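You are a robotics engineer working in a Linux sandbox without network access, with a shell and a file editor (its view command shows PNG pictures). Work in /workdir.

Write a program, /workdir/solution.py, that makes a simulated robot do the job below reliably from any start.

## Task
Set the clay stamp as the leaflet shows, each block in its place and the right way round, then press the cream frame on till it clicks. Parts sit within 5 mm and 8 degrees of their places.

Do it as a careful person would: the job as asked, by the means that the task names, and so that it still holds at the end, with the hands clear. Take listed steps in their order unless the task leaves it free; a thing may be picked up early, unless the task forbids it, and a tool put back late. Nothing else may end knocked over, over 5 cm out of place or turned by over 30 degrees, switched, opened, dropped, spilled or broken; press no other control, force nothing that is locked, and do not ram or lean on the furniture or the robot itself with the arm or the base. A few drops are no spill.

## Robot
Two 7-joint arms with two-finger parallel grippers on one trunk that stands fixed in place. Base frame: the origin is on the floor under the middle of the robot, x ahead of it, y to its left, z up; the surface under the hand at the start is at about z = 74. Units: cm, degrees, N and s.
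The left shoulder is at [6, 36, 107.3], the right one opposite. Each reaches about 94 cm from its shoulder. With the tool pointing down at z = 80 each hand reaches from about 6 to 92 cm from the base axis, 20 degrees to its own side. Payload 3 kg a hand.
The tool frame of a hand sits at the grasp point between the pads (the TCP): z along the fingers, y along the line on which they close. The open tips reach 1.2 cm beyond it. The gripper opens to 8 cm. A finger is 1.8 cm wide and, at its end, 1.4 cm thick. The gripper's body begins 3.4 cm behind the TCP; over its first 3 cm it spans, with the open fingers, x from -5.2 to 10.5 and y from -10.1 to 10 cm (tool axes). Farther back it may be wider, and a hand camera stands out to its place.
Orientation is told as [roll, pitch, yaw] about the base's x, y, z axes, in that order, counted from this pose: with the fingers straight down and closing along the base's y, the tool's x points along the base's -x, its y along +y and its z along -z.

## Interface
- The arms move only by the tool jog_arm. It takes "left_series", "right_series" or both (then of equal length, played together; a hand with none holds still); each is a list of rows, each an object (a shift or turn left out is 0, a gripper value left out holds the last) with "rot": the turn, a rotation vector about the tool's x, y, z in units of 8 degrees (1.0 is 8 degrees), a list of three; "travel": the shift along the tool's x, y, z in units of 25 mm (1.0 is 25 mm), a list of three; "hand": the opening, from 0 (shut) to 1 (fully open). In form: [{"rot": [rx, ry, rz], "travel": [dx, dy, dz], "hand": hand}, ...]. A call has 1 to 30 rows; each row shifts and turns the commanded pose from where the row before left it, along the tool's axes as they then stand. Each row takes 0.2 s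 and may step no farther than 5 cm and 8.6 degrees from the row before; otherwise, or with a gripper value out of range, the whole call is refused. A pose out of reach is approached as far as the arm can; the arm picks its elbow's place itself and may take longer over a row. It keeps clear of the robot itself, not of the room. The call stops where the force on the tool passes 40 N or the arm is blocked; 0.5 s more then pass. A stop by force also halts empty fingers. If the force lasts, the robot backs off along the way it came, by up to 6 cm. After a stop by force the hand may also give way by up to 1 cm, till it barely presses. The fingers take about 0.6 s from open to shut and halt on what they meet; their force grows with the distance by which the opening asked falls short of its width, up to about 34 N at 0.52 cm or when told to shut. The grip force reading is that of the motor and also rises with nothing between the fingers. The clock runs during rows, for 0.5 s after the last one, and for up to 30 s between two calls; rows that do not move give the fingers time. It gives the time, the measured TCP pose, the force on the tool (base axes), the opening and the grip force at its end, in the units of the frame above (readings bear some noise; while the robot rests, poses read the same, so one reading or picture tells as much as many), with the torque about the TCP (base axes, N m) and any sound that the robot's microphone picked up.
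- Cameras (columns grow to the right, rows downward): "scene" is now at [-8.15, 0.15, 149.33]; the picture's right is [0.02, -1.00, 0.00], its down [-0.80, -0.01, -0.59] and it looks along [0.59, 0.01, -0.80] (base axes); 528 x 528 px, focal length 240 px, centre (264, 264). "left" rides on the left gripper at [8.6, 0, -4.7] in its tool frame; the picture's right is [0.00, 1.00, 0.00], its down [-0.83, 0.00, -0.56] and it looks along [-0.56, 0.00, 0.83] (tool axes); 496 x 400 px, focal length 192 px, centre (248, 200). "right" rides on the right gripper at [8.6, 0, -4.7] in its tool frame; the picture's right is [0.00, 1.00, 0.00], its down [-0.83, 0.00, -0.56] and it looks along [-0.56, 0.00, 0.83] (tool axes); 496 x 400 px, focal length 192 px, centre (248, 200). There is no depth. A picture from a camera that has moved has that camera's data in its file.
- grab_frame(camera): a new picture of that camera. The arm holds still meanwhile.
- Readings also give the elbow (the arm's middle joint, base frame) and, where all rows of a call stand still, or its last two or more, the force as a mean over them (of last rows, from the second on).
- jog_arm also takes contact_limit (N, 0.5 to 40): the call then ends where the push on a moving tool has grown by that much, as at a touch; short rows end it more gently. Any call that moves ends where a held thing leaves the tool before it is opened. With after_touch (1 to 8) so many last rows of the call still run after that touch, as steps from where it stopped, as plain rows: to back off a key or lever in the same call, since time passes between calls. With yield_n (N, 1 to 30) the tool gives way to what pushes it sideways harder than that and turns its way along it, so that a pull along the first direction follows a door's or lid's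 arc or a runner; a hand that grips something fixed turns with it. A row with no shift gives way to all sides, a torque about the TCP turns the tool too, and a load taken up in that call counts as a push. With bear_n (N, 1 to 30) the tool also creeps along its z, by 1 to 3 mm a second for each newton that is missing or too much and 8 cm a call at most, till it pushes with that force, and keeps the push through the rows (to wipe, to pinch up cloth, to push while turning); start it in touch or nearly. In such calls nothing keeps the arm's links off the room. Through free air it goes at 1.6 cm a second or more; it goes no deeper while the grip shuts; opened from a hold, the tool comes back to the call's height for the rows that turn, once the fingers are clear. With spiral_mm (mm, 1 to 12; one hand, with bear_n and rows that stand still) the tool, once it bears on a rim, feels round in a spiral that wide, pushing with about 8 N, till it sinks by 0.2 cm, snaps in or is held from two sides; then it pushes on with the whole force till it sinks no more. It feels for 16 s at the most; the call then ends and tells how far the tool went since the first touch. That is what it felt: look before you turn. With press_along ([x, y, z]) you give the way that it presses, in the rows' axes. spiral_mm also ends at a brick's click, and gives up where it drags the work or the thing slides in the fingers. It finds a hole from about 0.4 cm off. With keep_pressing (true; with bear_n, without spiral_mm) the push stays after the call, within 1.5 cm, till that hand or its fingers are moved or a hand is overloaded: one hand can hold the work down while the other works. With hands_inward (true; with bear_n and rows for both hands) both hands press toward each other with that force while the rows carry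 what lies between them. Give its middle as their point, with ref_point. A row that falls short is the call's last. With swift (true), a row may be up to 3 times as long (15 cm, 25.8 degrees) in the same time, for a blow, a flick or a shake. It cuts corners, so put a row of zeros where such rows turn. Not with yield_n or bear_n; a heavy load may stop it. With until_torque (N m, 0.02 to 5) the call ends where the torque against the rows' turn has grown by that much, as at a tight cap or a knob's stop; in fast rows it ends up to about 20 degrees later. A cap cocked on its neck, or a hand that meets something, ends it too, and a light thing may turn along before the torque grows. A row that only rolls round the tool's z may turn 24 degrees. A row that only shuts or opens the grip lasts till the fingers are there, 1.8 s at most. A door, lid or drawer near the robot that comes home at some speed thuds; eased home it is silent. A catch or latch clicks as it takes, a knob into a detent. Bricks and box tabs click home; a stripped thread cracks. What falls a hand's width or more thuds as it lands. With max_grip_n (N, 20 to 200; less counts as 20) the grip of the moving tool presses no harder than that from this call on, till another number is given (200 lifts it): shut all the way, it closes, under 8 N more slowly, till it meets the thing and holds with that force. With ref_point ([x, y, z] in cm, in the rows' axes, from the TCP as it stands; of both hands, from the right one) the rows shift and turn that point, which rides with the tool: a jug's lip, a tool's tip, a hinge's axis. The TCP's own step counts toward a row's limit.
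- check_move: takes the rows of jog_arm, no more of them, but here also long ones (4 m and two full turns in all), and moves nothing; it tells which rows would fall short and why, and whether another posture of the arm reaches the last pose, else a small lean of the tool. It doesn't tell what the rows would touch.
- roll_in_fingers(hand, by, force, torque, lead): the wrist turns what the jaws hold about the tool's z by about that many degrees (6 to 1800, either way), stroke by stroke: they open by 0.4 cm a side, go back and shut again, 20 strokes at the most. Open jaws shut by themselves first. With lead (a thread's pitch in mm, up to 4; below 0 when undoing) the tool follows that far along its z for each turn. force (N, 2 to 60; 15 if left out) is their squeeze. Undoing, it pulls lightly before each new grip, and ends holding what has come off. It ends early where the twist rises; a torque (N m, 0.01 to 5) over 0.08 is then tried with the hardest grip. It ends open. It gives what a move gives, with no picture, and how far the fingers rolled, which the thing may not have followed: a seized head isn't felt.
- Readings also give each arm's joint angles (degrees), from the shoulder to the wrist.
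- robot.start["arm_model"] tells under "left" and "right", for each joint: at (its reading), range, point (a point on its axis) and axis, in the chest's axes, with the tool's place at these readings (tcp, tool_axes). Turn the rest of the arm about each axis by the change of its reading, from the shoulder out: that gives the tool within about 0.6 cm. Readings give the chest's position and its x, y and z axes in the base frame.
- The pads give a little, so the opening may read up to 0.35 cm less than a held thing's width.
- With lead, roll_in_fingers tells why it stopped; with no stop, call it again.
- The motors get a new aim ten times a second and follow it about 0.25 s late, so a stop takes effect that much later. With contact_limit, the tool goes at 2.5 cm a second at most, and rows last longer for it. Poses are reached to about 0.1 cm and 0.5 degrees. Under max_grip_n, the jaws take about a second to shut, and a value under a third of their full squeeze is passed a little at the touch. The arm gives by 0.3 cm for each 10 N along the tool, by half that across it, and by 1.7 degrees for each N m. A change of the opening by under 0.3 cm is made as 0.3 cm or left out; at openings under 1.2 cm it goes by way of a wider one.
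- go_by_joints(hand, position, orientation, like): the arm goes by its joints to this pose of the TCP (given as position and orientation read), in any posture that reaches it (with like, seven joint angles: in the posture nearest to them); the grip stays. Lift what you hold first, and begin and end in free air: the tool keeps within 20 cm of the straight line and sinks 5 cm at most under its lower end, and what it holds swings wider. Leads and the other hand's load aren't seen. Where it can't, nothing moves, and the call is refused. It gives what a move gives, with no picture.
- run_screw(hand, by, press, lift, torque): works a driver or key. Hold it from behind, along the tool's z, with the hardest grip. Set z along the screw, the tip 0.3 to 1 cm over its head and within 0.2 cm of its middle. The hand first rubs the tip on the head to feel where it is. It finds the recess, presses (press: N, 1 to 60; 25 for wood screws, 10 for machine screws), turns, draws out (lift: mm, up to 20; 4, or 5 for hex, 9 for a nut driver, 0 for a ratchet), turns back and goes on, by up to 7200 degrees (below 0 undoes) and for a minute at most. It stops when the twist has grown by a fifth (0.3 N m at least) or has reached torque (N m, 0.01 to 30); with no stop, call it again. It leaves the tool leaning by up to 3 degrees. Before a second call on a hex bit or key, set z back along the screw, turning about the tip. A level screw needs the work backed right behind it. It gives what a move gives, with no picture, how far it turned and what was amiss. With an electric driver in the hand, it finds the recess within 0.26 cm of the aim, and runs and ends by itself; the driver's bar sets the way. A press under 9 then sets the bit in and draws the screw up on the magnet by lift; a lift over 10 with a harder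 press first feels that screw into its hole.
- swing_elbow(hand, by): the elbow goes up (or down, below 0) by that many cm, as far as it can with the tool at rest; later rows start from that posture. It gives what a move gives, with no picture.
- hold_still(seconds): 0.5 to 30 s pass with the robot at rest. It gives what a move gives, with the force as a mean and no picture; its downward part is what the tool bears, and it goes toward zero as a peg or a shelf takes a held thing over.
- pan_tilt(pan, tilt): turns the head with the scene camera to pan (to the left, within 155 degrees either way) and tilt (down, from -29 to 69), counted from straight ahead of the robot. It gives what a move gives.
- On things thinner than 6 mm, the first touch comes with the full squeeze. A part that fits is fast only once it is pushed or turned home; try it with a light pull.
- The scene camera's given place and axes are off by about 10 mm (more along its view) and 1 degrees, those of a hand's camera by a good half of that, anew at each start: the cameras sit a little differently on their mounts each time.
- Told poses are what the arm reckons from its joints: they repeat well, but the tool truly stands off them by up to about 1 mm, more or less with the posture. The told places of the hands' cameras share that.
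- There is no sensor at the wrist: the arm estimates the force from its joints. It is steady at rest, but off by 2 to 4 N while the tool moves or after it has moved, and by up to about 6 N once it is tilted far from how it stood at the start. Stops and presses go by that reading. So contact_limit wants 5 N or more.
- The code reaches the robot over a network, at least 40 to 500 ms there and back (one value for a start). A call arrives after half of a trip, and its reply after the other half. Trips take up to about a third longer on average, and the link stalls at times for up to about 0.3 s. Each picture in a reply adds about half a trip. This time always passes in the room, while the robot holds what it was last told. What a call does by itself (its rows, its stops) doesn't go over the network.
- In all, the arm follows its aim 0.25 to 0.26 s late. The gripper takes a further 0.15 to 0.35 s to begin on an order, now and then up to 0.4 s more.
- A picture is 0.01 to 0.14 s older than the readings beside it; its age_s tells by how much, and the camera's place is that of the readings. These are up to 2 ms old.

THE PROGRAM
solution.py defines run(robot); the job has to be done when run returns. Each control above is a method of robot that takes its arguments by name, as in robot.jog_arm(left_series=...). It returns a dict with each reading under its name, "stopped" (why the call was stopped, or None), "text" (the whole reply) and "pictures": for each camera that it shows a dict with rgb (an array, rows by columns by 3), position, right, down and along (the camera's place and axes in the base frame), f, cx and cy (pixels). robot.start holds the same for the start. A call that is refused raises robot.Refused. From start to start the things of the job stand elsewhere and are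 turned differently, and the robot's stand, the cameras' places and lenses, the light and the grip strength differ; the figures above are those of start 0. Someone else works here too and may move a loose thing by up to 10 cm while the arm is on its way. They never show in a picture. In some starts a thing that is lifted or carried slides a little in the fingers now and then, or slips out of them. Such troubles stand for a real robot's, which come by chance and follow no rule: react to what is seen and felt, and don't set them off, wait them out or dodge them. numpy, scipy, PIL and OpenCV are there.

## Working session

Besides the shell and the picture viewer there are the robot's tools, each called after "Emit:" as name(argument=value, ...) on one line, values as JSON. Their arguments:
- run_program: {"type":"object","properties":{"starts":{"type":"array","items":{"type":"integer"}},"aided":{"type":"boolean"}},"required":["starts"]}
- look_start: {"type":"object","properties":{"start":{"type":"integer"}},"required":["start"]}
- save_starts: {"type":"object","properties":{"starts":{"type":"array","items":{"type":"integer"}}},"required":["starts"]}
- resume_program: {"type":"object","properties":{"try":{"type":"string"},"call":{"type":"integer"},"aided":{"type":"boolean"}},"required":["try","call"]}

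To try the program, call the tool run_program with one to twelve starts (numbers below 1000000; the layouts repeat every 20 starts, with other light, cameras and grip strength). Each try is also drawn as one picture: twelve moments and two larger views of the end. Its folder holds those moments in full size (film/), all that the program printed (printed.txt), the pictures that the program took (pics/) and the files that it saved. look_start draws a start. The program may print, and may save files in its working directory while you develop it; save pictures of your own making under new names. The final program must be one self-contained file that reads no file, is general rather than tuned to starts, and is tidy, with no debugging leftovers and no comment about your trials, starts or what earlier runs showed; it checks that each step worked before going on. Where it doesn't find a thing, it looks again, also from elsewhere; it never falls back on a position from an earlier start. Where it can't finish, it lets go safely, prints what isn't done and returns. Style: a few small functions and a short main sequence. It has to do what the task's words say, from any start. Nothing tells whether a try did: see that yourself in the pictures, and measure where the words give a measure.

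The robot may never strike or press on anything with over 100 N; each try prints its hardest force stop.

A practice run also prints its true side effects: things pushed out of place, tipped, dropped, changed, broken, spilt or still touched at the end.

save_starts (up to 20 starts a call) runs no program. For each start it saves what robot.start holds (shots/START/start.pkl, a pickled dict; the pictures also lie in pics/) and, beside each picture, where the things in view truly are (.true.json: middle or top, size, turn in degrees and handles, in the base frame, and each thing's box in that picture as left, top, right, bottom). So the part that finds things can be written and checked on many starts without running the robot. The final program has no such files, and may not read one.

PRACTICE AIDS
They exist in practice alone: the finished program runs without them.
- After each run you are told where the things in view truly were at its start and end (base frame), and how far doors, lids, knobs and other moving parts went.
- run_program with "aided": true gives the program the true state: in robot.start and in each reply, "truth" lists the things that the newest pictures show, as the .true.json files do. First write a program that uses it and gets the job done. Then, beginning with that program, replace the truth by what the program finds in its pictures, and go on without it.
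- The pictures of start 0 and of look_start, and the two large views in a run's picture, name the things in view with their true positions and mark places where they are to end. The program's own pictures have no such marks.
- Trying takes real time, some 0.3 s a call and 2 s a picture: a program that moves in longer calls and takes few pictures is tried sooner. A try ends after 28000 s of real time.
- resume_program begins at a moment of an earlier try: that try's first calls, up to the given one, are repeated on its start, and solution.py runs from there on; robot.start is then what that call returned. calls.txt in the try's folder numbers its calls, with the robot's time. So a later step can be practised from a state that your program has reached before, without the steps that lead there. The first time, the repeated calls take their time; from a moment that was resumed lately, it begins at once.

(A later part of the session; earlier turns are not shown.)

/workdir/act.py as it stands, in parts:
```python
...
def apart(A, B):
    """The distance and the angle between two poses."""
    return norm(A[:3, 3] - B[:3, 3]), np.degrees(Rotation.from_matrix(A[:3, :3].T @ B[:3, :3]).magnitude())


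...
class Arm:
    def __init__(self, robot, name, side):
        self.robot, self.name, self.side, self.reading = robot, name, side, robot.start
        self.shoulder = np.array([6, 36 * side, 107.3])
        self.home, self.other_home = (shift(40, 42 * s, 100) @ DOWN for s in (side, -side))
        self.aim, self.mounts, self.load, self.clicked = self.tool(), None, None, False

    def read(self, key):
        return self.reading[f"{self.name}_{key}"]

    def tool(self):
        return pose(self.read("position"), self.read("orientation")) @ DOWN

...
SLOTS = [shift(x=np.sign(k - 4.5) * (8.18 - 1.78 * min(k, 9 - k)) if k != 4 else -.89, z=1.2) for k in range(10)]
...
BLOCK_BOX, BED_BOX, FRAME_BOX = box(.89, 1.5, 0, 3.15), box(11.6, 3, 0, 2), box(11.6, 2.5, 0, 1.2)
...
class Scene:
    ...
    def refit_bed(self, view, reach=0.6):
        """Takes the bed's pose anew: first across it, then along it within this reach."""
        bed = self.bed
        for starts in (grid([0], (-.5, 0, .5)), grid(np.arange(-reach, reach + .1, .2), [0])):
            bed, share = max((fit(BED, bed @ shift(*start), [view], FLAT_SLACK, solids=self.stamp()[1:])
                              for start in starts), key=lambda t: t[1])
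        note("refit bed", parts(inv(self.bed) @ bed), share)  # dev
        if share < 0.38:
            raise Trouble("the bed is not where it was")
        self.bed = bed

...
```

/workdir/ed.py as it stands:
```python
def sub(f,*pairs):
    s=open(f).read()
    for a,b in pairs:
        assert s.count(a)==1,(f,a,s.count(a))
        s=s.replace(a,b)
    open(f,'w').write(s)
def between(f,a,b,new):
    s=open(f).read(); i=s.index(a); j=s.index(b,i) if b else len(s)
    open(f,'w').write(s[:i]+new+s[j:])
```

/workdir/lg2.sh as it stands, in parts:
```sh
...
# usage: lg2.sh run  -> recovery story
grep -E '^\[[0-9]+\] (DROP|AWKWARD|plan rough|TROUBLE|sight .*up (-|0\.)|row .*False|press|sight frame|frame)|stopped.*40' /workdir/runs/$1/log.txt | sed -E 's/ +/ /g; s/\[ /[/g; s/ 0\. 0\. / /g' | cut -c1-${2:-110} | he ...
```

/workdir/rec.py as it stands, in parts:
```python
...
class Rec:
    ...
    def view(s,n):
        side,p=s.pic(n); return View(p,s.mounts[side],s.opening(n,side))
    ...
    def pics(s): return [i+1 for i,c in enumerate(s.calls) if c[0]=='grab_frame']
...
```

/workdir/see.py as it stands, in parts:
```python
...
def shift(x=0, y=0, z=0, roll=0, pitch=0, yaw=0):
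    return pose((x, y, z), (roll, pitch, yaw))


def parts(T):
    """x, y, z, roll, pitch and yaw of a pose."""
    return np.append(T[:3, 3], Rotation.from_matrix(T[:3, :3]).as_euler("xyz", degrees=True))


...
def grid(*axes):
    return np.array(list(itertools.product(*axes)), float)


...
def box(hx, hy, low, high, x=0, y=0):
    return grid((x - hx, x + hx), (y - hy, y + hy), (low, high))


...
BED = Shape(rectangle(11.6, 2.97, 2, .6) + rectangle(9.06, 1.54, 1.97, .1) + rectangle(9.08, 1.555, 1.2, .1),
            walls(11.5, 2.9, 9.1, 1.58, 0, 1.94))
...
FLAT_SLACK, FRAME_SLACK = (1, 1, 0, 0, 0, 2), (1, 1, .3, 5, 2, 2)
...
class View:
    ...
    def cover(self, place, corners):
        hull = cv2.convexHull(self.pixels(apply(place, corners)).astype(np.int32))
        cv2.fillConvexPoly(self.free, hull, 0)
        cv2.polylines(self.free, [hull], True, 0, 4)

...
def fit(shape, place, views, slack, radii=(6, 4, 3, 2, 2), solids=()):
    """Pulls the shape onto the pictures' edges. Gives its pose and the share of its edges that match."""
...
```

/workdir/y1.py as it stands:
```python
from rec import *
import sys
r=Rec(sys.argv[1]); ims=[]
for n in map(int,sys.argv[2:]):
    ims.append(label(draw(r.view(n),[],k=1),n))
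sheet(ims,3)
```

Emit:
run_program(starts=[101,102,104,107,110,111,112,115,116,117])

```text
start 101: the program ran to its end; ended at 418 s after 204 calls; force stops 0; side effects: none; picture: runs/026_start101/film.png
truly, at the start (base frame, cm): steel stamp bed middle [61.7, -4.9, 75.6], turned -126.0 degrees; star block middle [71.6, 12.3, 75.6], turned 40.0 degrees; letter block middle [68.5, -27.1, 75.6], turned -135.0 degrees; letter block middle [57.1, 14.7, 75.6], turned -123.0 degrees; letter block middle [71.6, -38.0, 75.6], turned 0.0 degrees; letter block middle [87.5, 11.8, 75.6], turned 23.0 degrees; letter block middle [63.0, -25.0, 75.6], turned -101.0 degrees; letter block middle [57.1, 8.9, 75.6], turned -88.0 degrees; letter block middle [68.6, -19.4, 75.6], turned 77.0 degrees; letter block middle [71.8, 28.8, 75.6], turned -117.0 degrees; star block middle [50.9, -29.9, 75.6], turned 106.0 degrees; keeper frame middle [77.5, -8.8, 75.8], turned -95.0 degrees; frame rest middle [77.5, -8.8, 74.6], turned -95.0 degrees
truly, at the end (base frame, cm): steel stamp bed middle [61.7, -4.9, 75.6], turned -126.0 degrees; star block middle [57.0, -11.6, 76.8], turned -126.0 degrees; letter block middle [58.0, -10.1, 76.8], turned -126.0 degrees; letter block middle [59.1, -8.7, 76.8], turned -126.0 degrees; letter block middle [60.1, -7.3, 76.8], turned -126.0 degrees; letter block middle [61.1, -5.8, 76.8], turned -126.0 degrees; letter block middle [62.3, -4.2, 76.8], turned -126.0 degrees; letter block middle [63.4, -2.6, 76.8], turned -126.0 degrees; letter block middle [64.5, -1.2, 76.8], turned -126.0 degrees; letter block middle [65.5, 0.2, 76.8], turned 54.0 degrees; star block middle [66.5, 1.7, 76.8], turned 54.0 degrees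; keeper frame middle [61.7, -4.9, 76.7], turned -126.0 degrees

start 102: the program ran to its end; ended at 443 s after 239 calls; force stops 0; side effects: none; picture: runs/026_start102/film.png
truly, at the start (base frame, cm): steel stamp bed middle [40.9, 5.3, 75.6], turned 60.0 degrees; star block middle [52.9, 30.4, 75.6], turned -90.0 degrees; letter block middle [46.9, -32.4, 75.6], turned -94.0 degrees; letter block middle [43.9, 21.6, 75.6], turned 100.0 degrees; letter block middle [78.7, -26.4, 75.6], turned 92.0 degrees; letter block middle [45.6, 29.7, 75.6], turned -47.0 degrees; letter block middle [41.4, -10.2, 75.6], turned -131.0 degrees; letter block middle [66.7, 13.7, 75.6], turned -70.0 degrees; letter block middle [61.9, -28.4, 75.6], turned 157.0 degrees; letter block middle [53.6, 37.9, 75.6], turned -55.0 degrees; star block middle [41.9, -30.9, 75.6], turned 168.0 degrees; keeper frame middle [71.3, -3.8, 75.7], turned 98.0 degrees; frame rest middle [68.0, -1.0, 74.6], turned -90.0 degrees; small clay petal middle [62.8, 67.8, 77.5], turned -90.0 degrees; clay candle seat middle [69.7, 65.2, 76.1], turned -90.0 degrees
truly, at the end (base frame, cm): steel stamp bed middle [40.9, 5.3, 75.6], turned 60.0 degrees; star block middle [45.0, 12.3, 76.8], turned -120.0 degrees; letter block middle [44.1, 10.8, 76.8], turned 60.0 degrees; letter block middle [43.2, 9.3, 76.8], turned 60.0 degrees; letter block middle [42.3, 7.8, 76.8], turned 60.0 degrees; letter block middle [41.5, 6.2, 76.8], turned 60.0 degrees; letter block middle [40.5, 4.6, 76.8], turned 60.0 degrees; letter block middle [39.5, 2.8, 76.8], turned -120.0 degrees; letter block middle [38.6, 1.3, 76.8], turned 60.0 degrees; letter block middle [37.8, -0.3, 76.8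], turned -120.0 degrees; star block middle [36.9, -1.8, 76.8], turned -120.0 degrees; keeper frame middle [40.9, 5.3, 76.7], turned 60.0 degrees; spacer tube middle [51.5, -80.8, 81.5], turned -90.0 degrees
Looking afresh: stopped in row 4 (right hand): the held thing left the tool; the commanded pose is now the measured one

start 104: the program ran to its end; ended at 354 s after 187 calls; force stops 0; side effects: none; picture: runs/026_start104/film.png
truly, at the start (base frame, cm): steel stamp bed middle [40.1, 12.2, 75.6], turned -154.0 degrees; star block middle [63.3, 31.9, 75.6], turned 131.0 degrees; letter block middle [53.3, -9.7, 75.6], turned -147.0 degrees; letter block middle [44.9, 32.6, 75.6], turned 99.0 degrees; letter block middle [75.2, -10.1, 75.6], turned -55.0 degrees; letter block middle [53.4, 36.7, 75.6], turned -55.0 degrees; letter block middle [73.3, 2.2, 75.6], turned -132.0 degrees; letter block middle [52.2, 25.5, 75.6], turned -176.0 degrees; letter block middle [63.0, -15.7, 75.6], turned 162.0 degrees; letter block middle [47.9, 37.4, 75.6], turned 136.0 degrees; star block middle [67.9, -21.2, 75.6], turned 87.0 degrees; keeper frame middle [67.0, 15.8, 75.8], turned -92.0 degrees; frame rest middle [67.0, 15.8, 74.6], turned -92.0 degrees; stamp leaflet middle [93.0, 9.8, 87.3], turned -97.0 degrees; small clay petal middle [67.8, 77.8, 77.5], turned -90.0 degrees
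truly, at the end (base frame, cm): steel stamp bed middle [40.1, 12.2, 75.6], turned -154.0 degrees; star block middle [47.5, 15.7, 76.8], turned 26.0 degrees; letter block middle [34.5, 9.4, 76.8], turned -154.0 degrees; letter block middle [36.1, 10.2, 76.8], turned -154.0 degrees; letter block middle [37.6, 11.0, 76.8], turned -154.0 degrees; letter block middle [39.2, 11.7, 76.8], turned -154.0 degrees; letter block middle [41.1, 12.7, 76.8], turned -154.0 degrees; letter block middle [42.7, 13.5, 76.8], turned -154.0 degrees; letter block middle [44.3, 14.2, 76.8], turned -154.0 degrees; letter block middle [45.9, 15.0, 76.8], turned 26.0 degrees; star block middle [32.9, 8.6, 76.8], turned -154.0 degrees; keeper frame middle [40.1, 12.2, 76.7], turned -154.0 degrees; spacer tube middle [56.5, -70.8, 81.5], turned -90.0 degrees; spacer tube middle [66.5, -70.8, 81.5], turned -90.0 degrees

start 107: the program ran to its end; ended at 360 s after 197 calls; force stops 0; side effects: none; picture: runs/026_start107/film.png
truly, at the start (base frame, cm): steel stamp bed middle [60.4, -3.5, 75.6], turned -168.0 degrees; star block middle [73.0, 20.3, 75.6], turned 141.0 degrees; letter block middle [66.8, -40.8, 75.6], turned -33.0 degrees; letter block middle [72.5, 6.9, 75.6], turned 161.0 degrees; letter block middle [67.9, -29.7, 75.6], turned 59.0 degrees; letter block middle [79.5, 29.2, 75.6], turned 88.0 degrees; letter block middle [59.0, -20.3, 75.6], turned -118.0 degrees; letter block middle [64.2, 10.7, 75.6], turned -5.0 degrees; letter block middle [73.0, -15.1, 75.6], turned -151.0 degrees; letter block middle [55.4, 24.9, 75.6], turned -150.0 degrees; star block middle [47.8, -20.4, 75.6], turned -15.0 degrees; keeper frame middle [79.8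, 4.6, 75.8], turned -97.0 degrees; frame rest middle [79.8, 4.6, 74.6], turned -97.0 degrees
truly, at the end (base frame, cm): steel stamp bed middle [60.4, -3.5, 75.6], turned -168.0 degrees; star block middle [52.5, -5.1, 76.8], turned -168.0 degrees; letter block middle [54.2, -4.8, 76.8], turned -168.0 degrees; letter block middle [55.9, -4.4, 76.8], turned -168.0 degrees; letter block middle [57.6, -4.0, 76.8], turned -168.0 degrees; letter block middle [59.4, -3.6, 76.8], turned -168.0 degrees; letter block middle [61.4, -3.2, 76.8], turned -168.0 degrees; letter block middle [63.2, -2.9, 76.8], turned 12.0 degrees; letter block middle [64.9, -2.5, 76.8], turned -168.0 degrees; letter block middle [66.6, -2.1, 76.8], turned -168.0 degrees; star block middle [68.3, -1.8, 76.8], turned 12.0 degrees; keeper frame middle [60.4, -3.5, 76.7], turned -168.0 degrees

start 110: the program ran to its end; ended at 388 s after 203 calls; force stops 0; side effects: none; picture: runs/026_start110/film.png
truly, at the start (base frame, cm): steel stamp bed middle [68.8, -6.6, 75.6], turned 101.0 degrees; star block middle [78.0, 10.3, 75.6], turned 123.0 degrees; letter block middle [55.9, -32.5, 75.6], turned 124.0 degrees; letter block middle [62.8, 21.3, 75.6], turned 119.0 degrees; letter block middle [75.1, -24.5, 75.6], turned -112.0 degrees; letter block middle [76.4, 20.5, 75.6], turned -64.0 degrees; letter block middle [60.0, -20.6, 75.6], turned -82.0 degrees; letter block middle [60.1, 2.0, 75.6], turned -105.0 degrees; letter block middle [81.8, -22.2, 75.6], turned -138.0 degrees; letter block middle [51.9, 21.6, 75.6], turned -45.0 degrees; star block middle [76.1, -33.5, 75.6], turned -54.0 degrees; keeper frame middle [80.4, -5.9, 75.8], turned 84.0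 degrees
truly, at the end (base frame, cm): steel stamp bed middle [68.8, -6.6, 75.6], turned 101.0 degrees; star block middle [67.3, 1.5, 76.8], turned 101.0 degrees; letter block middle [67.6, -0.3, 76.8], turned 101.0 degrees; letter block middle [67.9, -2.0, 76.8], turned 101.0 degrees; letter block middle [68.3, -3.7, 76.8], turned 101.0 degrees; letter block middle [68.6, -5.5, 76.8], turned 101.0 degrees; letter block middle [69.0, -7.4, 76.8], turned 101.0 degrees; letter block middle [69.3, -9.4, 76.8], turned -79.0 degrees; letter block middle [69.7, -11.1, 76.8], turned 101.0 degrees; letter block middle [70.0, -12.8, 76.8], turned -79.0 degrees; star block middle [70.3, -14.6, 76.8], turned 101.0 degrees; keeper frame middle [68.8, -6.6, 76.7], turned 101.0 degrees

start 111: the program ran to its end; ended at 616 s after 285 calls; force stops 0; side effects: none; picture: runs/026_start111/film.png
truly, at the start (base frame, cm): steel stamp bed middle [38.4, -11.9, 75.6], turned -114.0 degrees; star block middle [68.4, 12.6, 75.6], turned 4.0 degrees; letter block middle [67.6, -42.2, 75.6], turned 174.0 degrees; letter block middle [49.2, 20.3, 75.6], turned -164.0 degrees; letter block middle [54.4, -39.9, 75.6], turned -7.0 degrees; letter block middle [65.2, 18.3, 75.6], turned 6.0 degrees; letter block middle [55.8, -30.5, 75.6], turned 112.0 degrees; letter block middle [52.2, 14.8, 75.6], turned -56.0 degrees; letter block middle [53.5, -21.0, 75.6], turned -155.0 degrees; letter block middle [58.8, 32.9, 75.6], turned -6.0 degrees; star block middle [49.7, -26.6, 75.6], turned -112.0 degrees; keeper frame middle [62.9, -9.3, 75.3], turned 104.0 degrees; frame rest middle [59.2, -9.4, 74.6], turned -68.0 degrees; bud vase middle [94.5, 29.0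, 80.0], turned -90.0 degrees; clay candle seat middle [69.7, 55.2, 76.1], turned -90.0 degrees; small clay petal middle [62.8, 57.8, 77.5], turned -90.0 degrees
truly, at the end (base frame, cm): steel stamp bed middle [38.4, -11.9, 75.6], turned -114.0 degrees; star block middle [35.0, -19.3, 76.8], turned -114.0 degrees; letter block middle [35.8, -17.7, 76.8], turned -114.0 degrees; letter block middle [36.5, -16.1, 76.8], turned -114.0 degrees; letter block middle [37.2, -14.5, 76.8], turned -114.0 degrees; letter block middle [37.9, -12.9, 76.8], turned -113.0 degrees; letter block middle [38.7, -11.3, 76.8], turned -114.0 degrees; letter block middle [39.6, -9.3, 76.8], turned -115.0 degrees; letter block middle [40.3, -7.7, 76.8], turned -115.0 degrees; letter block middle [41.0, -6.1, 76.8], turned -115.0 degrees; star block middle [41.8, -4.5, 76.8], turned -115.0 degrees; keeper frame middle [38.4, -11.9, 76.7], turned 66.0 degrees; small clay petal middle [62.8, 57.8, 77.5], turned -90.0 degrees; small clay petal middle [62.8, 66.0, 77.5], turned -90.0 degrees; small petal drying board middle [66.4, 65.2, 75.0], turned -90.0 degrees
Looking afresh: stopped in row 4 (left hand): the held thing left the tool; the commanded pose is now the measured one
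Looking afresh: stopped in row 4 (right hand): the held thing left the tool; the commanded pose is now the measured one
Looking afresh: stopped in row 3 (right hand): the held thing left the tool; the commanded pose is now the measured one

start 112: the program ran to its end; ended at 426 s after 233 calls; force stops 0; side effects: none; picture: runs/026_start112/film.png
truly, at the start (base frame, cm): steel stamp bed middle [61.4, -10.2, 75.6], turned 12.0 degrees; star block middle [81.4, 12.8, 75.6], turned -80.0 degrees; letter block middle [58.3, -37.2, 75.6], turned -127.0 degrees; letter block middle [55.3, 9.5, 75.6], turned 49.0 degrees; letter block middle [71.8, -25.1, 75.6], turned 63.0 degrees; letter block middle [74.8, 11.9, 75.6], turned -65.0 degrees; letter block middle [65.8, -20.2, 75.6], turned -76.0 degrees; letter block middle [69.1, 3.7, 75.6], turned -21.0 degrees; letter block middle [72.8, -30.9, 75.6], turned -44.0 degrees; letter block middle [66.9, 18.8, 75.6], turned -41.0 degrees; star block middle [64.3, -35.8, 75.6], turned -140.0 degrees; keeper frame middle [82.6, -6.7, 75.8], turned -91.0 degrees
truly, at the end (base frame, cm): steel stamp bed middle [61.4, -10.2, 75.6], turned 12.0 degrees; star block middle [69.3, -8.5, 76.8], turned 12.0 degrees; letter block middle [67.6, -8.9, 76.8], turned 12.0 degrees; letter block middle [65.9, -9.2, 76.8], turned 12.0 degrees; letter block middle [64.2, -9.6, 76.8], turned 12.0 degrees; letter block middle [62.5, -10.0, 76.8], turned 12.0 degrees; letter block middle [60.4, -10.4, 76.8], turned 12.0 degrees; letter block middle [58.6, -10.8, 76.8], turned 12.0 degrees; letter block middle [56.9, -11.1, 76.8], turned 12.0 degrees; letter block middle [55.2, -11.5, 76.8], turned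 12.0 degrees; star block middle [53.5, -11.9, 76.8], turned -168.0 degrees; keeper frame middle [61.4, -10.2, 76.7], turned 12.0 degrees
Looking afresh: stopped in row 9 (right hand): the held thing left the tool; the commanded pose is now the measured one

start 115: the program ran to its end; ended at 403 s after 188 calls; force stops 0; side effects: none; picture: runs/026_start115/film.png
truly, at the start (base frame, cm): steel stamp bed middle [45.5, 0.6, 75.6], turned 15.0 degrees; star block middle [68.4, 22.3, 75.6], turned -61.0 degrees; letter block middle [54.7, -18.4, 75.6], turned 107.0 degrees; letter block middle [72.1, 11.9, 75.6], turned -15.0 degrees; letter block middle [66.5, -31.9, 75.6], turned -96.0 degrees; letter block middle [75.8, 22.2, 75.6], turned -2.0 degrees; letter block middle [60.6, -8.4, 75.6], turned -129.0 degrees; letter block middle [61.9, 15.7, 75.6], turned 27.0 degrees; letter block middle [60.8, -22.7, 75.6], turned -7.0 degrees; letter block middle [49.6, 27.1, 75.6], turned 32.0 degrees; star block middle [61.0, -27.6, 75.6], turned -132.0 degrees; keeper frame middle [70.3, -3.1, 75.8], turned 101.0 degrees; small clay petal middle [67.8, 67.8, 77.5], turned -90.0 degrees; frame rest middle [73.0, -1.0, 74.6], turned -90.0 degrees; clay candle seat middle [74.7, 65.2, 76.1], turned -90.0 degrees
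truly, at the end (base frame, cm): steel stamp bed middle [45.5, 0.6, 75.6], turned 15.0 degrees; star block middle [53.3, 2.7, 76.8], turned -165.0 degrees; letter block middle [51.6, 2.2, 76.8], turned 15.0 degrees; letter block middle [49.9, 1.8, 76.8], turned 15.0 degrees; letter block middle [48.2, 1.3, 76.8], turned 15.0 degrees; letter block middle [46.5, 0.9, 76.8], turned 15.0 degrees; letter block middle [44.7, 0.4, 76.8], turned 15.0 degrees; letter block middle [42.7, -0.2, 76.8], turned 15.0 degrees; letter block middle [41.0, -0.5, 76.8], turned 15.0 degrees; letter block middle [39.3, -1.0, 76.8], turned 15.0 degrees; star block middle [37.6, -1.5, 76.8], turned 15.0 degrees; keeper frame middle [45.5, 0.6, 76.7], turned -165.0 degrees

start 116: the program ran to its end; ended at 394 s after 191 calls; force stops 0; side effects: none; picture: runs/026_start116/film.png
truly, at the start (base frame, cm): steel stamp bed middle [55.8, -4.8, 75.6], turned 161.0 degrees; star block middle [68.1, 15.5, 75.6], turned -154.0 degrees; letter block middle [42.1, -35.4, 75.6], turned 163.0 degrees; letter block middle [66.6, 5.4, 75.6], turned 60.0 degrees; letter block middle [81.1, -30.3, 75.6], turned 143.0 degrees; letter block middle [62.7, 19.7, 75.6], turned 65.0 degrees; letter block middle [59.2, -20.1, 75.6], turned -117.0 degrees; letter block middle [61.6, 9.4, 75.6], turned 23.0 degrees; letter block middle [75.4, -28.5, 75.6], turned 141.0 degrees; letter block middle [56.5, 24.2, 75.6], turned 21.0 degrees; star block middle [47.6, -22.3, 75.6], turned -78.0 degrees; keeper frame middle [73.0, -6.0, 75.8], turned -90.0 degrees; frame rest middle [73.0, -6.0, 74.6], turned -90.0 degrees; stamp leaflet middle [89.9, 7.0, 87.3], turned -96.0 degrees
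truly, at the end (base frame, cm): steel stamp bed middle [55.8, -4.8, 75.6], turned 161.0 degrees; star block middle [48.1, -2.1, 76.8], turned 161.0 degrees; letter block middle [49.8, -2.7, 76.8], turned 161.0 degrees; letter block middle [51.5, -3.3, 76.8], turned 161.0 degrees; letter block middle [53.1, -3.8, 76.8], turned 161.0 degrees; letter block middle [54.8, -4.4, 76.8], turned 161.0 degrees; letter block middle [56.6, -5.0, 76.8], turned 161.0 degrees; letter block middle [58.6, -5.6, 76.8], turned -19.0 degrees; letter block middle [60.2, -6.2, 76.8], turned 161.0 degrees; letter block middle [61.9, -6.8, 76.8], turned -19.0 degrees; star block middle [63.6, -7.3, 76.8], turned -19.0 degrees; keeper frame middle [55.8, -4.8, 76.7], turned 161.0 degrees

start 117: the program ran to its end; ended at 432 s after 228 calls; force stops 0; side effects: none; picture: runs/026_start117/film.png
truly, at the start (base frame, cm): steel stamp bed middle [47.8, 7.8, 75.6], turned -60.0 degrees; star block middle [70.6, 19.7, 75.6], turned -79.0 degrees; letter block middle [41.8, -17.7, 75.6], turned 92.0 degrees; letter block middle [51.9, 29.1, 75.6], turned -39.0 degrees; letter block middle [72.8, -16.0, 75.6], turned -51.0 degrees; letter block middle [64.0, 34.1, 75.6], turned 104.0 degrees; letter block middle [55.5, -7.8, 75.6], turned -55.0 degrees; letter block middle [60.3, 24.3, 75.6], turned 159.0 degrees; letter block middle [55.3, -15.1, 75.6], turned 175.0 degrees; letter block middle [38.8, 32.1, 75.6], turned -60.0 degrees; star block middle [44.9, -21.7, 75.6], turned -173.0 degrees; keeper frame middle [64.9, 3.9, 75.6], turned -77.0 degrees; frame rest middle [67.9, 7.3, 74.6], turned -73.0 degrees; small clay petal middle [62.8, 72.8, 77.5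], turned -90.0 degrees; clay candle seat middle [69.7, 70.2, 76.1], turned -90.0 degrees
truly, at the end (base frame, cm): steel stamp bed middle [47.8, 7.8, 75.6], turned -60.0 degrees; star block middle [52.0, 0.7, 76.8], turned -60.0 degrees; letter block middle [51.1, 2.3, 76.8], turned -60.0 degrees; letter block middle [50.2, 3.8, 76.8], turned -60.0 degrees; letter block middle [49.3, 5.3, 76.8], turned -60.0 degrees; letter block middle [48.4, 6.8, 76.8], turned -60.0 degrees; letter block middle [47.4, 8.5, 76.8], turned -59.0 degrees; letter block middle [46.4, 10.2, 76.8], turned 121.0 degrees; letter block middle [45.5, 11.7, 76.8], turned -59.0 degrees; letter block middle [44.6, 13.3, 76.8], turned -59.0 degrees; star block middle [43.7, 14.8, 76.8], turned -59.0 degrees; keeper frame middle [47.8, 7.8, 76.7], turned -60.0 degrees; spacer tube middle [51.5, -75.8, 81.5], turned -90.0 degrees; spacer tube middle [61.5, -75.8, 81.5], turned -90.0 degrees
Looking afresh: stopped in row 3 (left hand): the held thing left the tool; the commanded pose is now the measured one
```

```bash
cd /workdir; cat > stats.py <<'E'
import sys,glob,re,pickle,numpy as np
for d in sorted(glob.glob(f'/workdir/runs/{sys.argv[1]}_start*')):
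    N=pickle.load(open(d+'/record.pkl','rb'))['notes']
    at=lambda w:[a for _,a,_ in N if a[0]==w]
    sg=[(float(a[2].split('@')[0]),a[1]) for a in at('sight')]
    lo=at('lowered'); pr=at('press')
    rows=[a for a in at('row') if a[-1]]
    print(d[-3:],'sight min %.2f %s'%min(sg),'sf %.2f'%min(a[2] for a in at('sight frame')),'bed %.2f'%min(a[2] for a in at('refit bed')),'mount %.2f'%min(a[-1] for a in at('mount')),
      'leaf %.2f'%min(a[-1] for a in at('leaflet')),'hold %.2f'%min(a[-1] for a in at('hold')),'row %.2f x%.2f'%(min(a[2] for a in rows),max(abs(a[4]) for a in rows)),'asides',sum(a[1]!=0 for a in lo),'lowered',len(lo),'press',len(pr),'regrips',sum(1 for a in at('plan') if not isinstance(a[-1],str)),'awk',len(at('AWKWARD')),'tr',len(at('TROUBLE')),'cpu %.0f'%at('cpu')[0][1])
E
python stats.py 026; for s in 102 111 112 117; do echo $s; grep -E '^\[[0-9]+\] (AWKWARD|plan rough|TROUBLE|sight .*up (-|0\.)[0-9.]+ -?[0-9]+ 0|row .*False)' runs/026_start$s/log.txt | sed -E 's/ +/ /g' | cut -c1-110 | head -12; done
```

```text
101 sight min 0.45 A sf 0.82 bed 0.67 mount 0.88 leaf 0.73 hold 0.63 row 0.67 x0.10 asides 0 lowered 11 press 1 regrips 4 awk 0 tr 0 cpu 32
102 sight min 0.79 star sf 0.61 bed 0.66 mount 0.76 leaf 0.55 hold 0.61 row 0.72 x0.10 asides 4 lowered 15 press 1 regrips 2 awk 0 tr 1 cpu 43
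104 sight min 0.65 A sf 0.77 bed 0.62 mount 0.76 leaf 0.60 hold 0.63 row 0.71 x0.25 asides 0 lowered 11 press 2 regrips 0 awk 0 tr 0 cpu 32
107 sight min 0.69 A sf 0.78 bed 0.68 mount 0.79 leaf 0.63 hold 0.70 row 0.68 x0.15 asides 2 lowered 13 press 1 regrips 2 awk 0 tr 0 cpu 31
110 sight min 0.54 A sf 0.61 bed 0.65 mount 0.88 leaf 0.61 hold 0.50 row 0.73 x0.05 asides 4 lowered 15 press 1 regrips 2 awk 0 tr 0 cpu 33
111 sight min 0.74 E sf 0.69 bed 0.39 mount 0.86 leaf 0.57 hold 0.59 row 0.72 x0.15 asides 2 lowered 13 press 1 regrips 2 awk 0 tr 3 cpu 83
112 sight min 0.62 A sf 0.67 bed 0.62 mount 0.87 leaf 0.64 hold 0.66 row 0.69 x0.40 asides 0 lowered 11 press 1 regrips 2 awk 0 tr 1 cpu 55
115 sight min 0.80 E sf 0.76 bed 0.63 mount 0.83 leaf 0.58 hold 0.71 row 0.77 x0.15 asides 1 lowered 12 press 1 regrips 0 awk 0 tr 0 cpu 28
116 sight min 0.74 C sf 0.72 bed 0.56 mount 0.79 leaf 0.55 hold 0.66 row 0.77 x0.05 asides 0 lowered 11 press 1 regrips 2 awk 0 tr 0 cpu 33
117 sight min 0.72 E sf 0.78 bed 0.65 mount 0.85 leaf 0.61 hold 0.52 row 0.73 x0.10 asides 2 lowered 13 press 1 regrips 0 awk 0 tr 1 cpu 50
102
[79] TROUBLE stopped in row 4 (right hand): the held thing left the tool; the commanded pose is now the measur
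[104] row star 0.46 0.46 0.50 0.05 False
[104] row E 0.48 0.52 0.05 0.30 False
111
[22] row star 0.46 0.46 0.20 0.00 False
[22] row star 0.50 0.49 -0.05 0.10 False
[31] TROUBLE stopped in row 4 (left hand): the held thing left the tool; the commanded pose is now the measure
[53] row star 0.46 0.46 0.25 0.05 False
[53] row star 0.50 0.49 0.00 0.25 False
[102] TROUBLE stopped in row 4 (right hand): the held thing left the tool; the commanded pose is now the measu
[130] row star 0.46 0.47 0.20 0.00 False
[130] row E 0.59 0.39 -0.15 -0.20 False
[165] TROUBLE stopped in row 3 (right hand): the held thing left the tool; the commanded pose is now the measu
[186] row star 0.46 0.46 0.25 0.05 False
112
[22] row star 0.46 0.46 -0.50 0.00 False
[46] TROUBLE stopped in row 9 (right hand): the held thing left the tool; the commanded pose is now the measur
[73] row star 0.46 0.45 0.35 -0.05 False
117
[22] row star 0.47 0.47 0.10 0.10 False
[22] row star 0.46 0.47 -0.25 0.15 False
[32] TROUBLE stopped in row 3 (left hand): the held thing left the tool; the commanded pose is now the measure
[54] row star 0.47 0.48 0.05 0.00 False
[54] row star 0.47 0.47 -0.20 0.10 False
```

View /workdir/runs/026_start111/film.png

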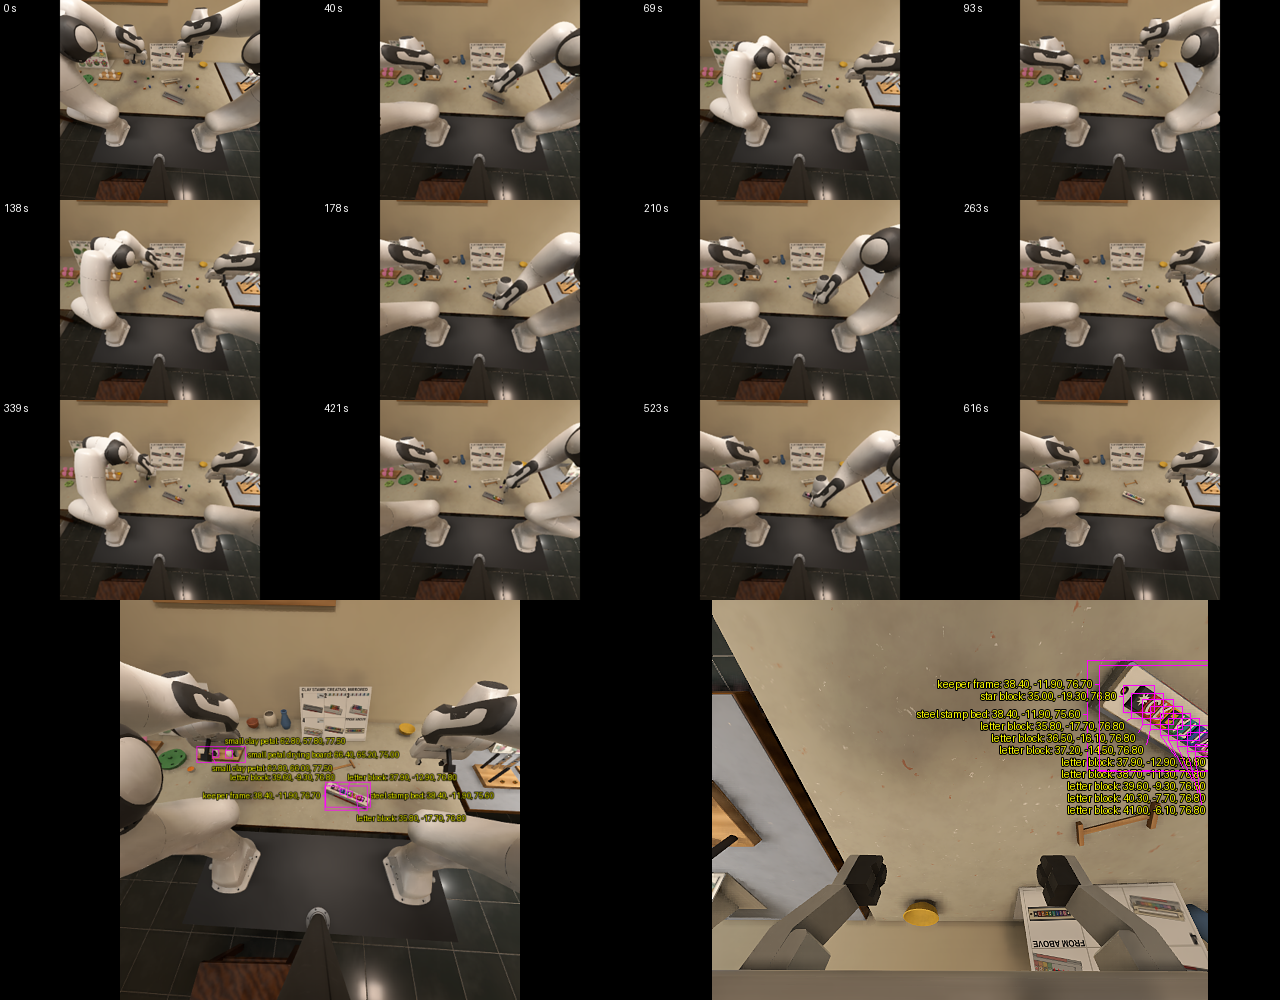

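```bash
cd /workdir && grep -E "refit bed" runs/026_start111/log.txt | sed -E 's/ +/ /g' | cut -c1-90; echo; grep -E "\] (row|refit bed|slid|lowered)" runs/026_start112/log.txt | sed -E 's/ +/ /g' | cut -c1-90 | tail -32; python - <<'E'
import glob,pickle,collections
import numpy as np
T=collections.defaultdict(list);F=collections.defaultdict(list)
for d in sorted(glob.glob('/workdir/runs/02[1236]_start*')+glob.glob('/workdir/runs/015_start*')):
    N=pickle.load(open(d+'/record.pkl','rb'))['notes']
    for n,a,_ in N:
        if a[0]=='row': (T if a[-1] else F)[a[1]].append((round(a[2],2),d[-11:-8]+d[-3:],n))
for k in T: print(k,'true min',sorted(T[k])[:2],'false max',sorted(F[k])[-3:])
E
```

```text
[20] refit bed [-0.04 0.16 0. 0. 0. 0.07] 0.72
[22] refit bed [-0.02 0.18 0. 0. 0. -0.12] 0.73
[51] refit bed [-0.12 0.11 0. 0. 0. 0.12] 0.74
[53] refit bed [-0.05 0.05 0. 0. 0. -0.28] 0.39
[64] refit bed [ 0.23 0.2 0. 0. 0. -0.17] 0.74
[78] refit bed [-0.34 -0.08 0. 0. 0. 0.04] 0.73
[91] refit bed [ 0.15 -0.02 0. 0. 0. 0.02] 0.70
[128] refit bed [0.03 0.18 0. 0. 0. 0.19] 0.58
[130] refit bed [ 0.01 0.21 0. 0. 0. -0.21] 0.77
[138] refit bed [-0.04 0.02 0. 0. 0. -0.24] 0.70
[152] refit bed [ 0.28 0.09 0. 0. 0. -0.24] 0.69
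[186] refit bed [-0.21 -0.09 0. 0. 0. 0.51] 0.74
[194] refit bed [-0.09 -0.06 0. 0. 0. -0.34] 0.71
[210] refit bed [ 0.33 0.12 0. 0. 0. -0.02] 0.67
[228] refit bed [-0.33 -0.09 0. 0. 0. -0.04] 0.63
[241] refit bed [-0.02 -0.08 0. 0. 0. 0.65] 0.63
[254] refit bed [ 0.1 -0.03 0. 0. 0. 0.49] 0.63
[260] refit bed [ 0.12 0.13 0. 0. 0. -0.76] 0.68

[107] refit bed [-0.04 0.02 0. 0. 0. -0.13] 0.69
[109] lowered 0 [-0.09 0.06 -0.02 -0.2 0.09 0.15]
[110] slid 6 [-0.03 0.03 0.06 -0.2 0.49 0.15]
[123] refit bed [0.06 0.19 0. 0. 0. 0.31] 0.79
[125] lowered 0 [ 0. 0. -0.13 -0. -0.05 0.35]
[126] slid 5 [ 0.02 -0.01 0.08 -0. -0.05 0.35]
[139] refit bed [-0.01 -0.09 0. 0. 0. -0.27] 0.71
[141] lowered 0 [-0.08 0.01 0.01 0. 0.11 -0.48]
[142] slid 0 [ 0.02 -0.01 0.14 -0. 0.01 -0.48]
[155] refit bed [0.11 0.1 0. 0. 0. 0.23] 0.77
[157] lowered 0 [-0.01 -0.01 0.01 -0.1 -0.11 0.18]
[158] slid 1 [-0.04 0.02 0.11 -0.1 -0.11 0.08]
[171] refit bed [-0.23 -0.14 0. 0. 0. -0.82] 0.66
[173] lowered 0 [-0.07 0. -0.03 0. 0.11 0.1 ]
[174] slid 2 [-0.11 -0.02 0.17 0. 0.11 0.1 ]
[185] refit bed [0.1 0.12 0. 0. 0. 1.12] 0.79
[187] lowered 0 [-0.05 -0.02 0.02 -0.2 0.11 0.58]
[188] slid 3 [ 0. -0.06 0.18 -0.3 0.11 0.47]
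[199] refit bed [-0.21 -0. 0. 0. 0. -0.69] 0.73
[201] lowered 0 [-0.08 -0.07 0.03 -0.1 0.04 0.47]
[205] refit bed [ 0.19 -0.03 0. 0. 0. 0.08] 0.73
[205] row star 0.86 0.85 0.10 -0.10 True
[205] row O 0.69 0.69 0.05 -0.05 True
[205] row V 0.80 0.35 0.05 -0.20 True
[205] row I 0.86 0.86 0.05 -0.25 True
[205] row T 0.77 0.64 -0.10 -0.10 True
[205] row A 0.90 0.31 0.05 -0.05 True
[205] row E 0.72 0.43 -0.10 -0.10 True
[205] row R 0.81 0.59 -0.05 -0.05 True
[205] row C 0.88 0.60 -0.10 -0.05 True
[205] row star 0.90 0.90 -0.05 -0.10 True
[226] lowered 0 [ 0.02 -0.01 0.15 -0.2 0.06 -0.08]
star true min [(0.51, '022t62', 210), (0.72, '015t92', 221)] false max [(0.88, '021t65', 60), (0.89, '021t63', 56), (0.93, '022t62', 289)]
O true min [(0.62, '015t92', 167), (0.65, '015t92', 198)] false max [(0.75, '022t72', 417), (0.76, '022t72', 336), (0.82, '022t62', 289)]
V true min [(0.73, '015t92', 167), (0.74, '015t92', 198)] false max [(0.89, '022t76', 380), (0.91, '021t65', 563), (0.93, '022t62', 289)]
I true min [(0.78, '015t92', 167), (0.79, '015t92', 219)] false max [(0.92, '022t72', 301), (0.93, '021t63', 739), (0.96, '022t62', 289)]
T true min [(0.6, '022t62', 210), (0.66, '015t92', 219)] false max [(0.83, '022t72', 336), (0.88, '022t76', 380), (0.9, '022t76', 343)]
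A true min [(0.67, '015t87', 177), (0.68, '015t87', 191)] false max [(0.88, '022t72', 301), (0.88, '022t72', 336), (0.92, '021t63', 502)]
E true min [(0.62, '022t76', 229), (0.64, '021t70', 579)] false max [(0.67, '022t72', 301), (0.69, '022t76', 380), (0.71, '021t65', 598)]
R true min [(0.5, '022t62', 210), (0.61, '015t87', 191)] false max [(0.79, '021t65', 182), (0.8, '022t72', 336), (0.83, '022t72', 301)]
C true min [(0.71, '015t96', 163), (0.74, '021t70', 608)] false max [(0.82, '022t76', 343), (0.84, '022t72', 336), (0.9, '022t72', 301)]
```

```bash
cd /workdir && for x in "022_start62 28[5-9]|210" "022_start76 3(39|4[0-3]|7[3-9]|80)" "026_start112 7[0-3]"; do set -- $x; echo $1; grep -E "^\[($2)\] (row|refit bed|bed|TROUBLE|frame)" runs/$1/log.txt | sed -E 's/ +/ /g' | cut -c1-70 | tr '\n' ';' | cut -c1-900; echo; done; python y1.py 026_start111 22 53 128
```

```text
022_start62
[210] refit bed [-0.25 0.73 0. 0. 0. -0.17] 0.43;[210] row star 0.51 0.52 0.10 0.35 True;[210] row O 0.43 0.42 0.10 0.35 False;[210] row V 0.36 0.36 0.05 -0.05 False;[210] row I 0.61 0.61 0.70 0.20 False;[210] row T 0.60 0.22 -0.05 0.20 True;[210] row A 0.68 0.43 0.15 0.15 True;[210] row E 0.34 0.41 0.65 0.35 False;[210] row R 0.50 0.34 0.05 0.35 True;[210] row C 0.23 0.33 0.15 0.35 False;[210] row star 0.49 0.50 0.10 0.35 False;[285] frame [ 63.49 -4.05 74.73 -20.92 -0.63 97.92];[287] refit bed [-0.12 -0.23 0. 0. 0. 0.46] 0.51;[287] bed [40.83 5.24 74. 0. 0. 59.56];[289] refit bed [0.31 0.03 0. 0. 0. 0.15] 0.48;[289] row star 0.26 0.25 0.30 -0.35 False;[289] row O 0.82 0.82 0.10 0.05 False;[289] row V 0.93 0.39 0.05 0.00 False;[289] row I 0.96 0.96 0.05 0.05 False;[289] row T 0.95 0.62 -0.10 0.05 True;[289] row A 0.95 0.41 -0.25 -0.05 True;[289] row R 0.22 0.28 0.40 0.35 False;[289] row

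022_start76
[339] frame [67.39 8.5 74.06 -0.41 -0.18 52.8 ];[341] refit bed [ 0.15 0.01 0. 0. 0. -0.41] 0.55;[341] bed [ 55.76 -4.63 74. 0. 0. 160.29];[343] refit bed [-0.03 -0.04 0. 0. 0. 0.04] 0.55;[343] row O 0.71 0.71 0.05 0.00 False;[343] row V 0.88 0.39 0.00 0.05 False;[343] row I 0.89 0.89 0.00 0.05 False;[343] row T 0.90 0.59 -0.15 0.10 False;[343] row A 0.86 0.30 -0.35 0.10 False;[343] row E 0.65 0.44 -0.45 0.10 False;[343] row R 0.76 0.47 -0.45 0.05 False;[343] row C 0.82 0.42 -0.45 0.10 False;[373] frame [67.42 8.52 74.02 -0.76 -0.23 52.8 ];[375] refit bed [0.12 0. 0. 0. 0. 0.42] 0.53;[375] bed [ 55.79 -4.66 74. 0. 0. 160.71];[380] refit bed [ 0.02 -0.04 0. 0. 0. -0.37] 0.57;[380] row O 0.73 0.73 0.05 0.05 False;[380] row V 0.89 0.44 0.05 0.05 False;[380] row I 0.90 0.90 0.05 0.05 False;[380] row T 0.88 0.62 -0.15 0.10 False;[380] row A 0.86 0.29 -0.35 0.10 False;[380] row E 0.69 0.43 -0.

026_start112
[73] refit bed [ 0.08 -0.11 0. 0. 0. 0. ] 0.68;[73] row star 0.46 0.45 0.35 -0.05 False;[73] row star 0.90 0.90 -0.40 -0.05 True;
```

View /workdir/tmp/a.png

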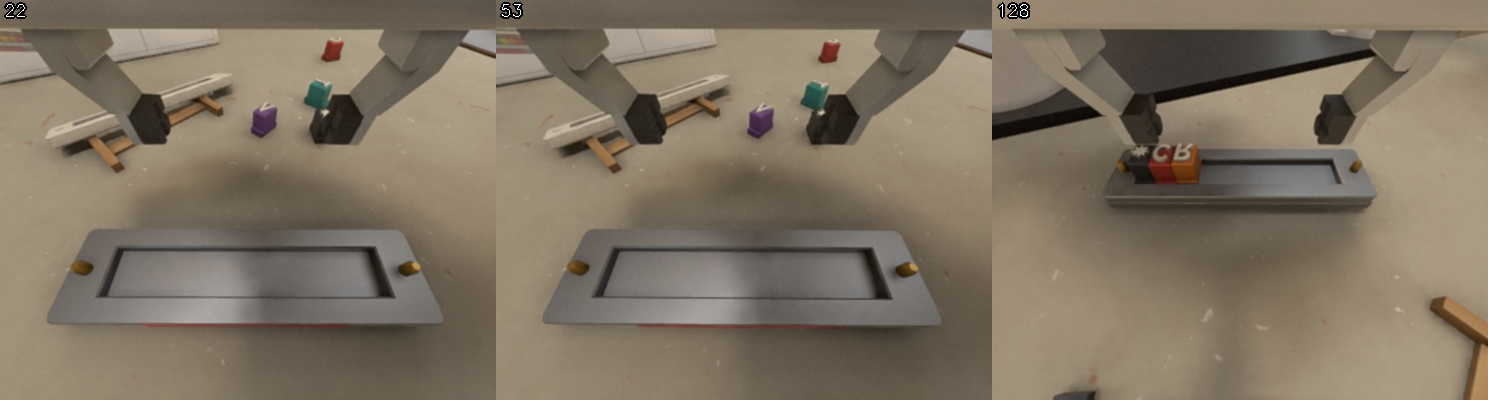

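```bash
cd /workdir && cat > g1.py <<'E'
from rec import *
from multiprocessing import Pool
import sys
def refit(bed,view,sol,stages):
    for starts in stages:
        bed, share = max((fit(BED, bed @ shift(*s), [view], FLAT_SLACK, solids=sol) for s in starts), key=lambda t: t[1])
    return bed,share
X=grid(np.arange(-.6,.7,.2),[0])
OLD=(grid([0],(-.5,0,.5)),X); NEW=(grid([0],np.arange(-.8,.9,.2)),X)
def one(d):
    R=Rec(d[5:]); bed=None; filled=set(); out=[]; rng=np.random.default_rng(1); hold=None
    for n,a,k in R.notes:
        if a[0]=='bed': bed=shift(*a[1])
        if a[0]=='slid': filled=filled|{a[1]}
        if a[0]=='row' and a[-1] and a[1]=='T': filled=set(range(10))
        if a[0]=='refit bed' and bed is not None and n in R.pics():
            prior=bed; bed=bed@shift(*a[1]); v=R.view(n)
            if R.at('hold',n): v.cover(v.tool@shift(z=.7),box(1,1.6,-1.6,1.7))
            sol=[(bed@SLOTS[k],[BLOCK_BOX]) for k in filled]
            p=bed@shift(rng.uniform(-.4,.4),rng.uniform(-.5,.5),yaw=rng.uniform(-1,1))
            ref=max([refit(q,v,sol,NEW) for q in (bed,prior)],key=lambda t:t[1])
            res=[refit(p,v,sol,S) for S in (OLD,NEW)]
            out.append((d[-3:],n,a[2],ref[1],*parts(inv(bed)@ref[0])[:2],*[x for b,s in res for x in (s,apart(b,ref[0])[0])]))
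    return out
if __name__=='__main__':
    with Pool(2) as p: O=sum(p.map(one,sorted(glob.glob('runs/026_start*'))),[])
    print(len(O),'old off',sum(o[7]>.12 for o in O),'new off',sum(o[9]>.12 for o in O))
    for o in O:
        if max(o[7],o[9],abs(o[4]),abs(o[5]))>.12: print(o[0],o[1],'run %.2f ref %.2f (%.2f %.2f) old %.2f d%.2f new %.2f d%.2f'%o[2:])
E
time python g1.py
```

```text
131 old off 1 new off 1
101 35 run 0.84 ref 0.84 (0.00 -0.00) old 0.84 d0.14 new 0.84 d0.14
102 102 run 0.74 ref 0.74 (0.17 0.18) old 0.74 d0.00 new 0.74 d0.00
111 51 run 0.74 ref 0.74 (0.18 -0.27) old 0.74 d0.00 new 0.74 d0.00
111 53 run 0.39 ref 0.71 (0.00 0.12) old 0.71 d0.00 new 0.71 d0.00
111 128 run 0.58 ref 0.73 (-0.01 -0.32) old 0.73 d0.00 new 0.73 d0.00
111 241 run 0.63 ref 0.69 (0.10 0.14) old 0.69 d0.00 new 0.69 d0.00
real	0m29.771s
user	0m48.270s
sys	0m0.200s
```

```bash
cd /workdir && python - <<'E'
from ed import *
sub('act.py',('''        for starts in (grid([0], (-.5, 0, .5)), grid(np.arange(-reach, reach + .1, .2), [0])):''','''        for starts in (grid([0], np.arange(-.8, .9, .2)), grid(np.arange(-reach, reach + .1, .2), [0])):'''),
('''        self.aim, self.mounts, self.load, self.clicked = self.tool(), None, None, False
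''','''        self.aim, self.mounts, self.clicked = self.tool(), None, False
        self.load = self.grip = self.width = None
'''))
E
python build.py final && (python -m pyflakes solution.py || true) && awk 'length>120{n++} length>130{m++} END{print n, m}' solution.py; awk 'length>120{print NR": "length}' solution.py | tr '\n' ' '; python - <<'E'
import ast,re
s=open('/workdir/solution.py').read(); t=ast.parse(s)
names=[n.name for n in ast.walk(t) if isinstance(n,(ast.FunctionDef,ast.ClassDef))]+[x.id for n in t.body if isinstance(n,ast.Assign) for g in n.targets for x in ast.walk(g) if isinstance(x,ast.Name)]
print('\nunused:',[n for n in names if len(re.findall(r'\b'+n+r'\b',s))<2], len(names))
print(sorted(((n.end_lineno-n.lineno+1,n.name) for n in ast.walk(t) if isinstance(n,ast.FunctionDef)),reverse=True)[:8])
E
python build.py
```

```text
1095 lines final
24 3
111: 121 249: 121 264: 128 287: 128 323: 121 346: 125 358: 122 365: 145 426: 132 459: 124 474: 122 663: 122 723: 130 743: 126 769: 130 786: 122 791: 125 818: 122 819: 127 828: 123 831: 125 907: 132 982: 124 1046: 122 
unused: ['run'] 156
[(23, 'survey'), (21, 'fit'), (20, 'plan'), (20, 'held_block'), (19, 'search'), (19, 'find_edges'), (17, 'take_roughly'), (17, 'sight')]
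1168 lines dev
python3.13: No module named pyflakes
```

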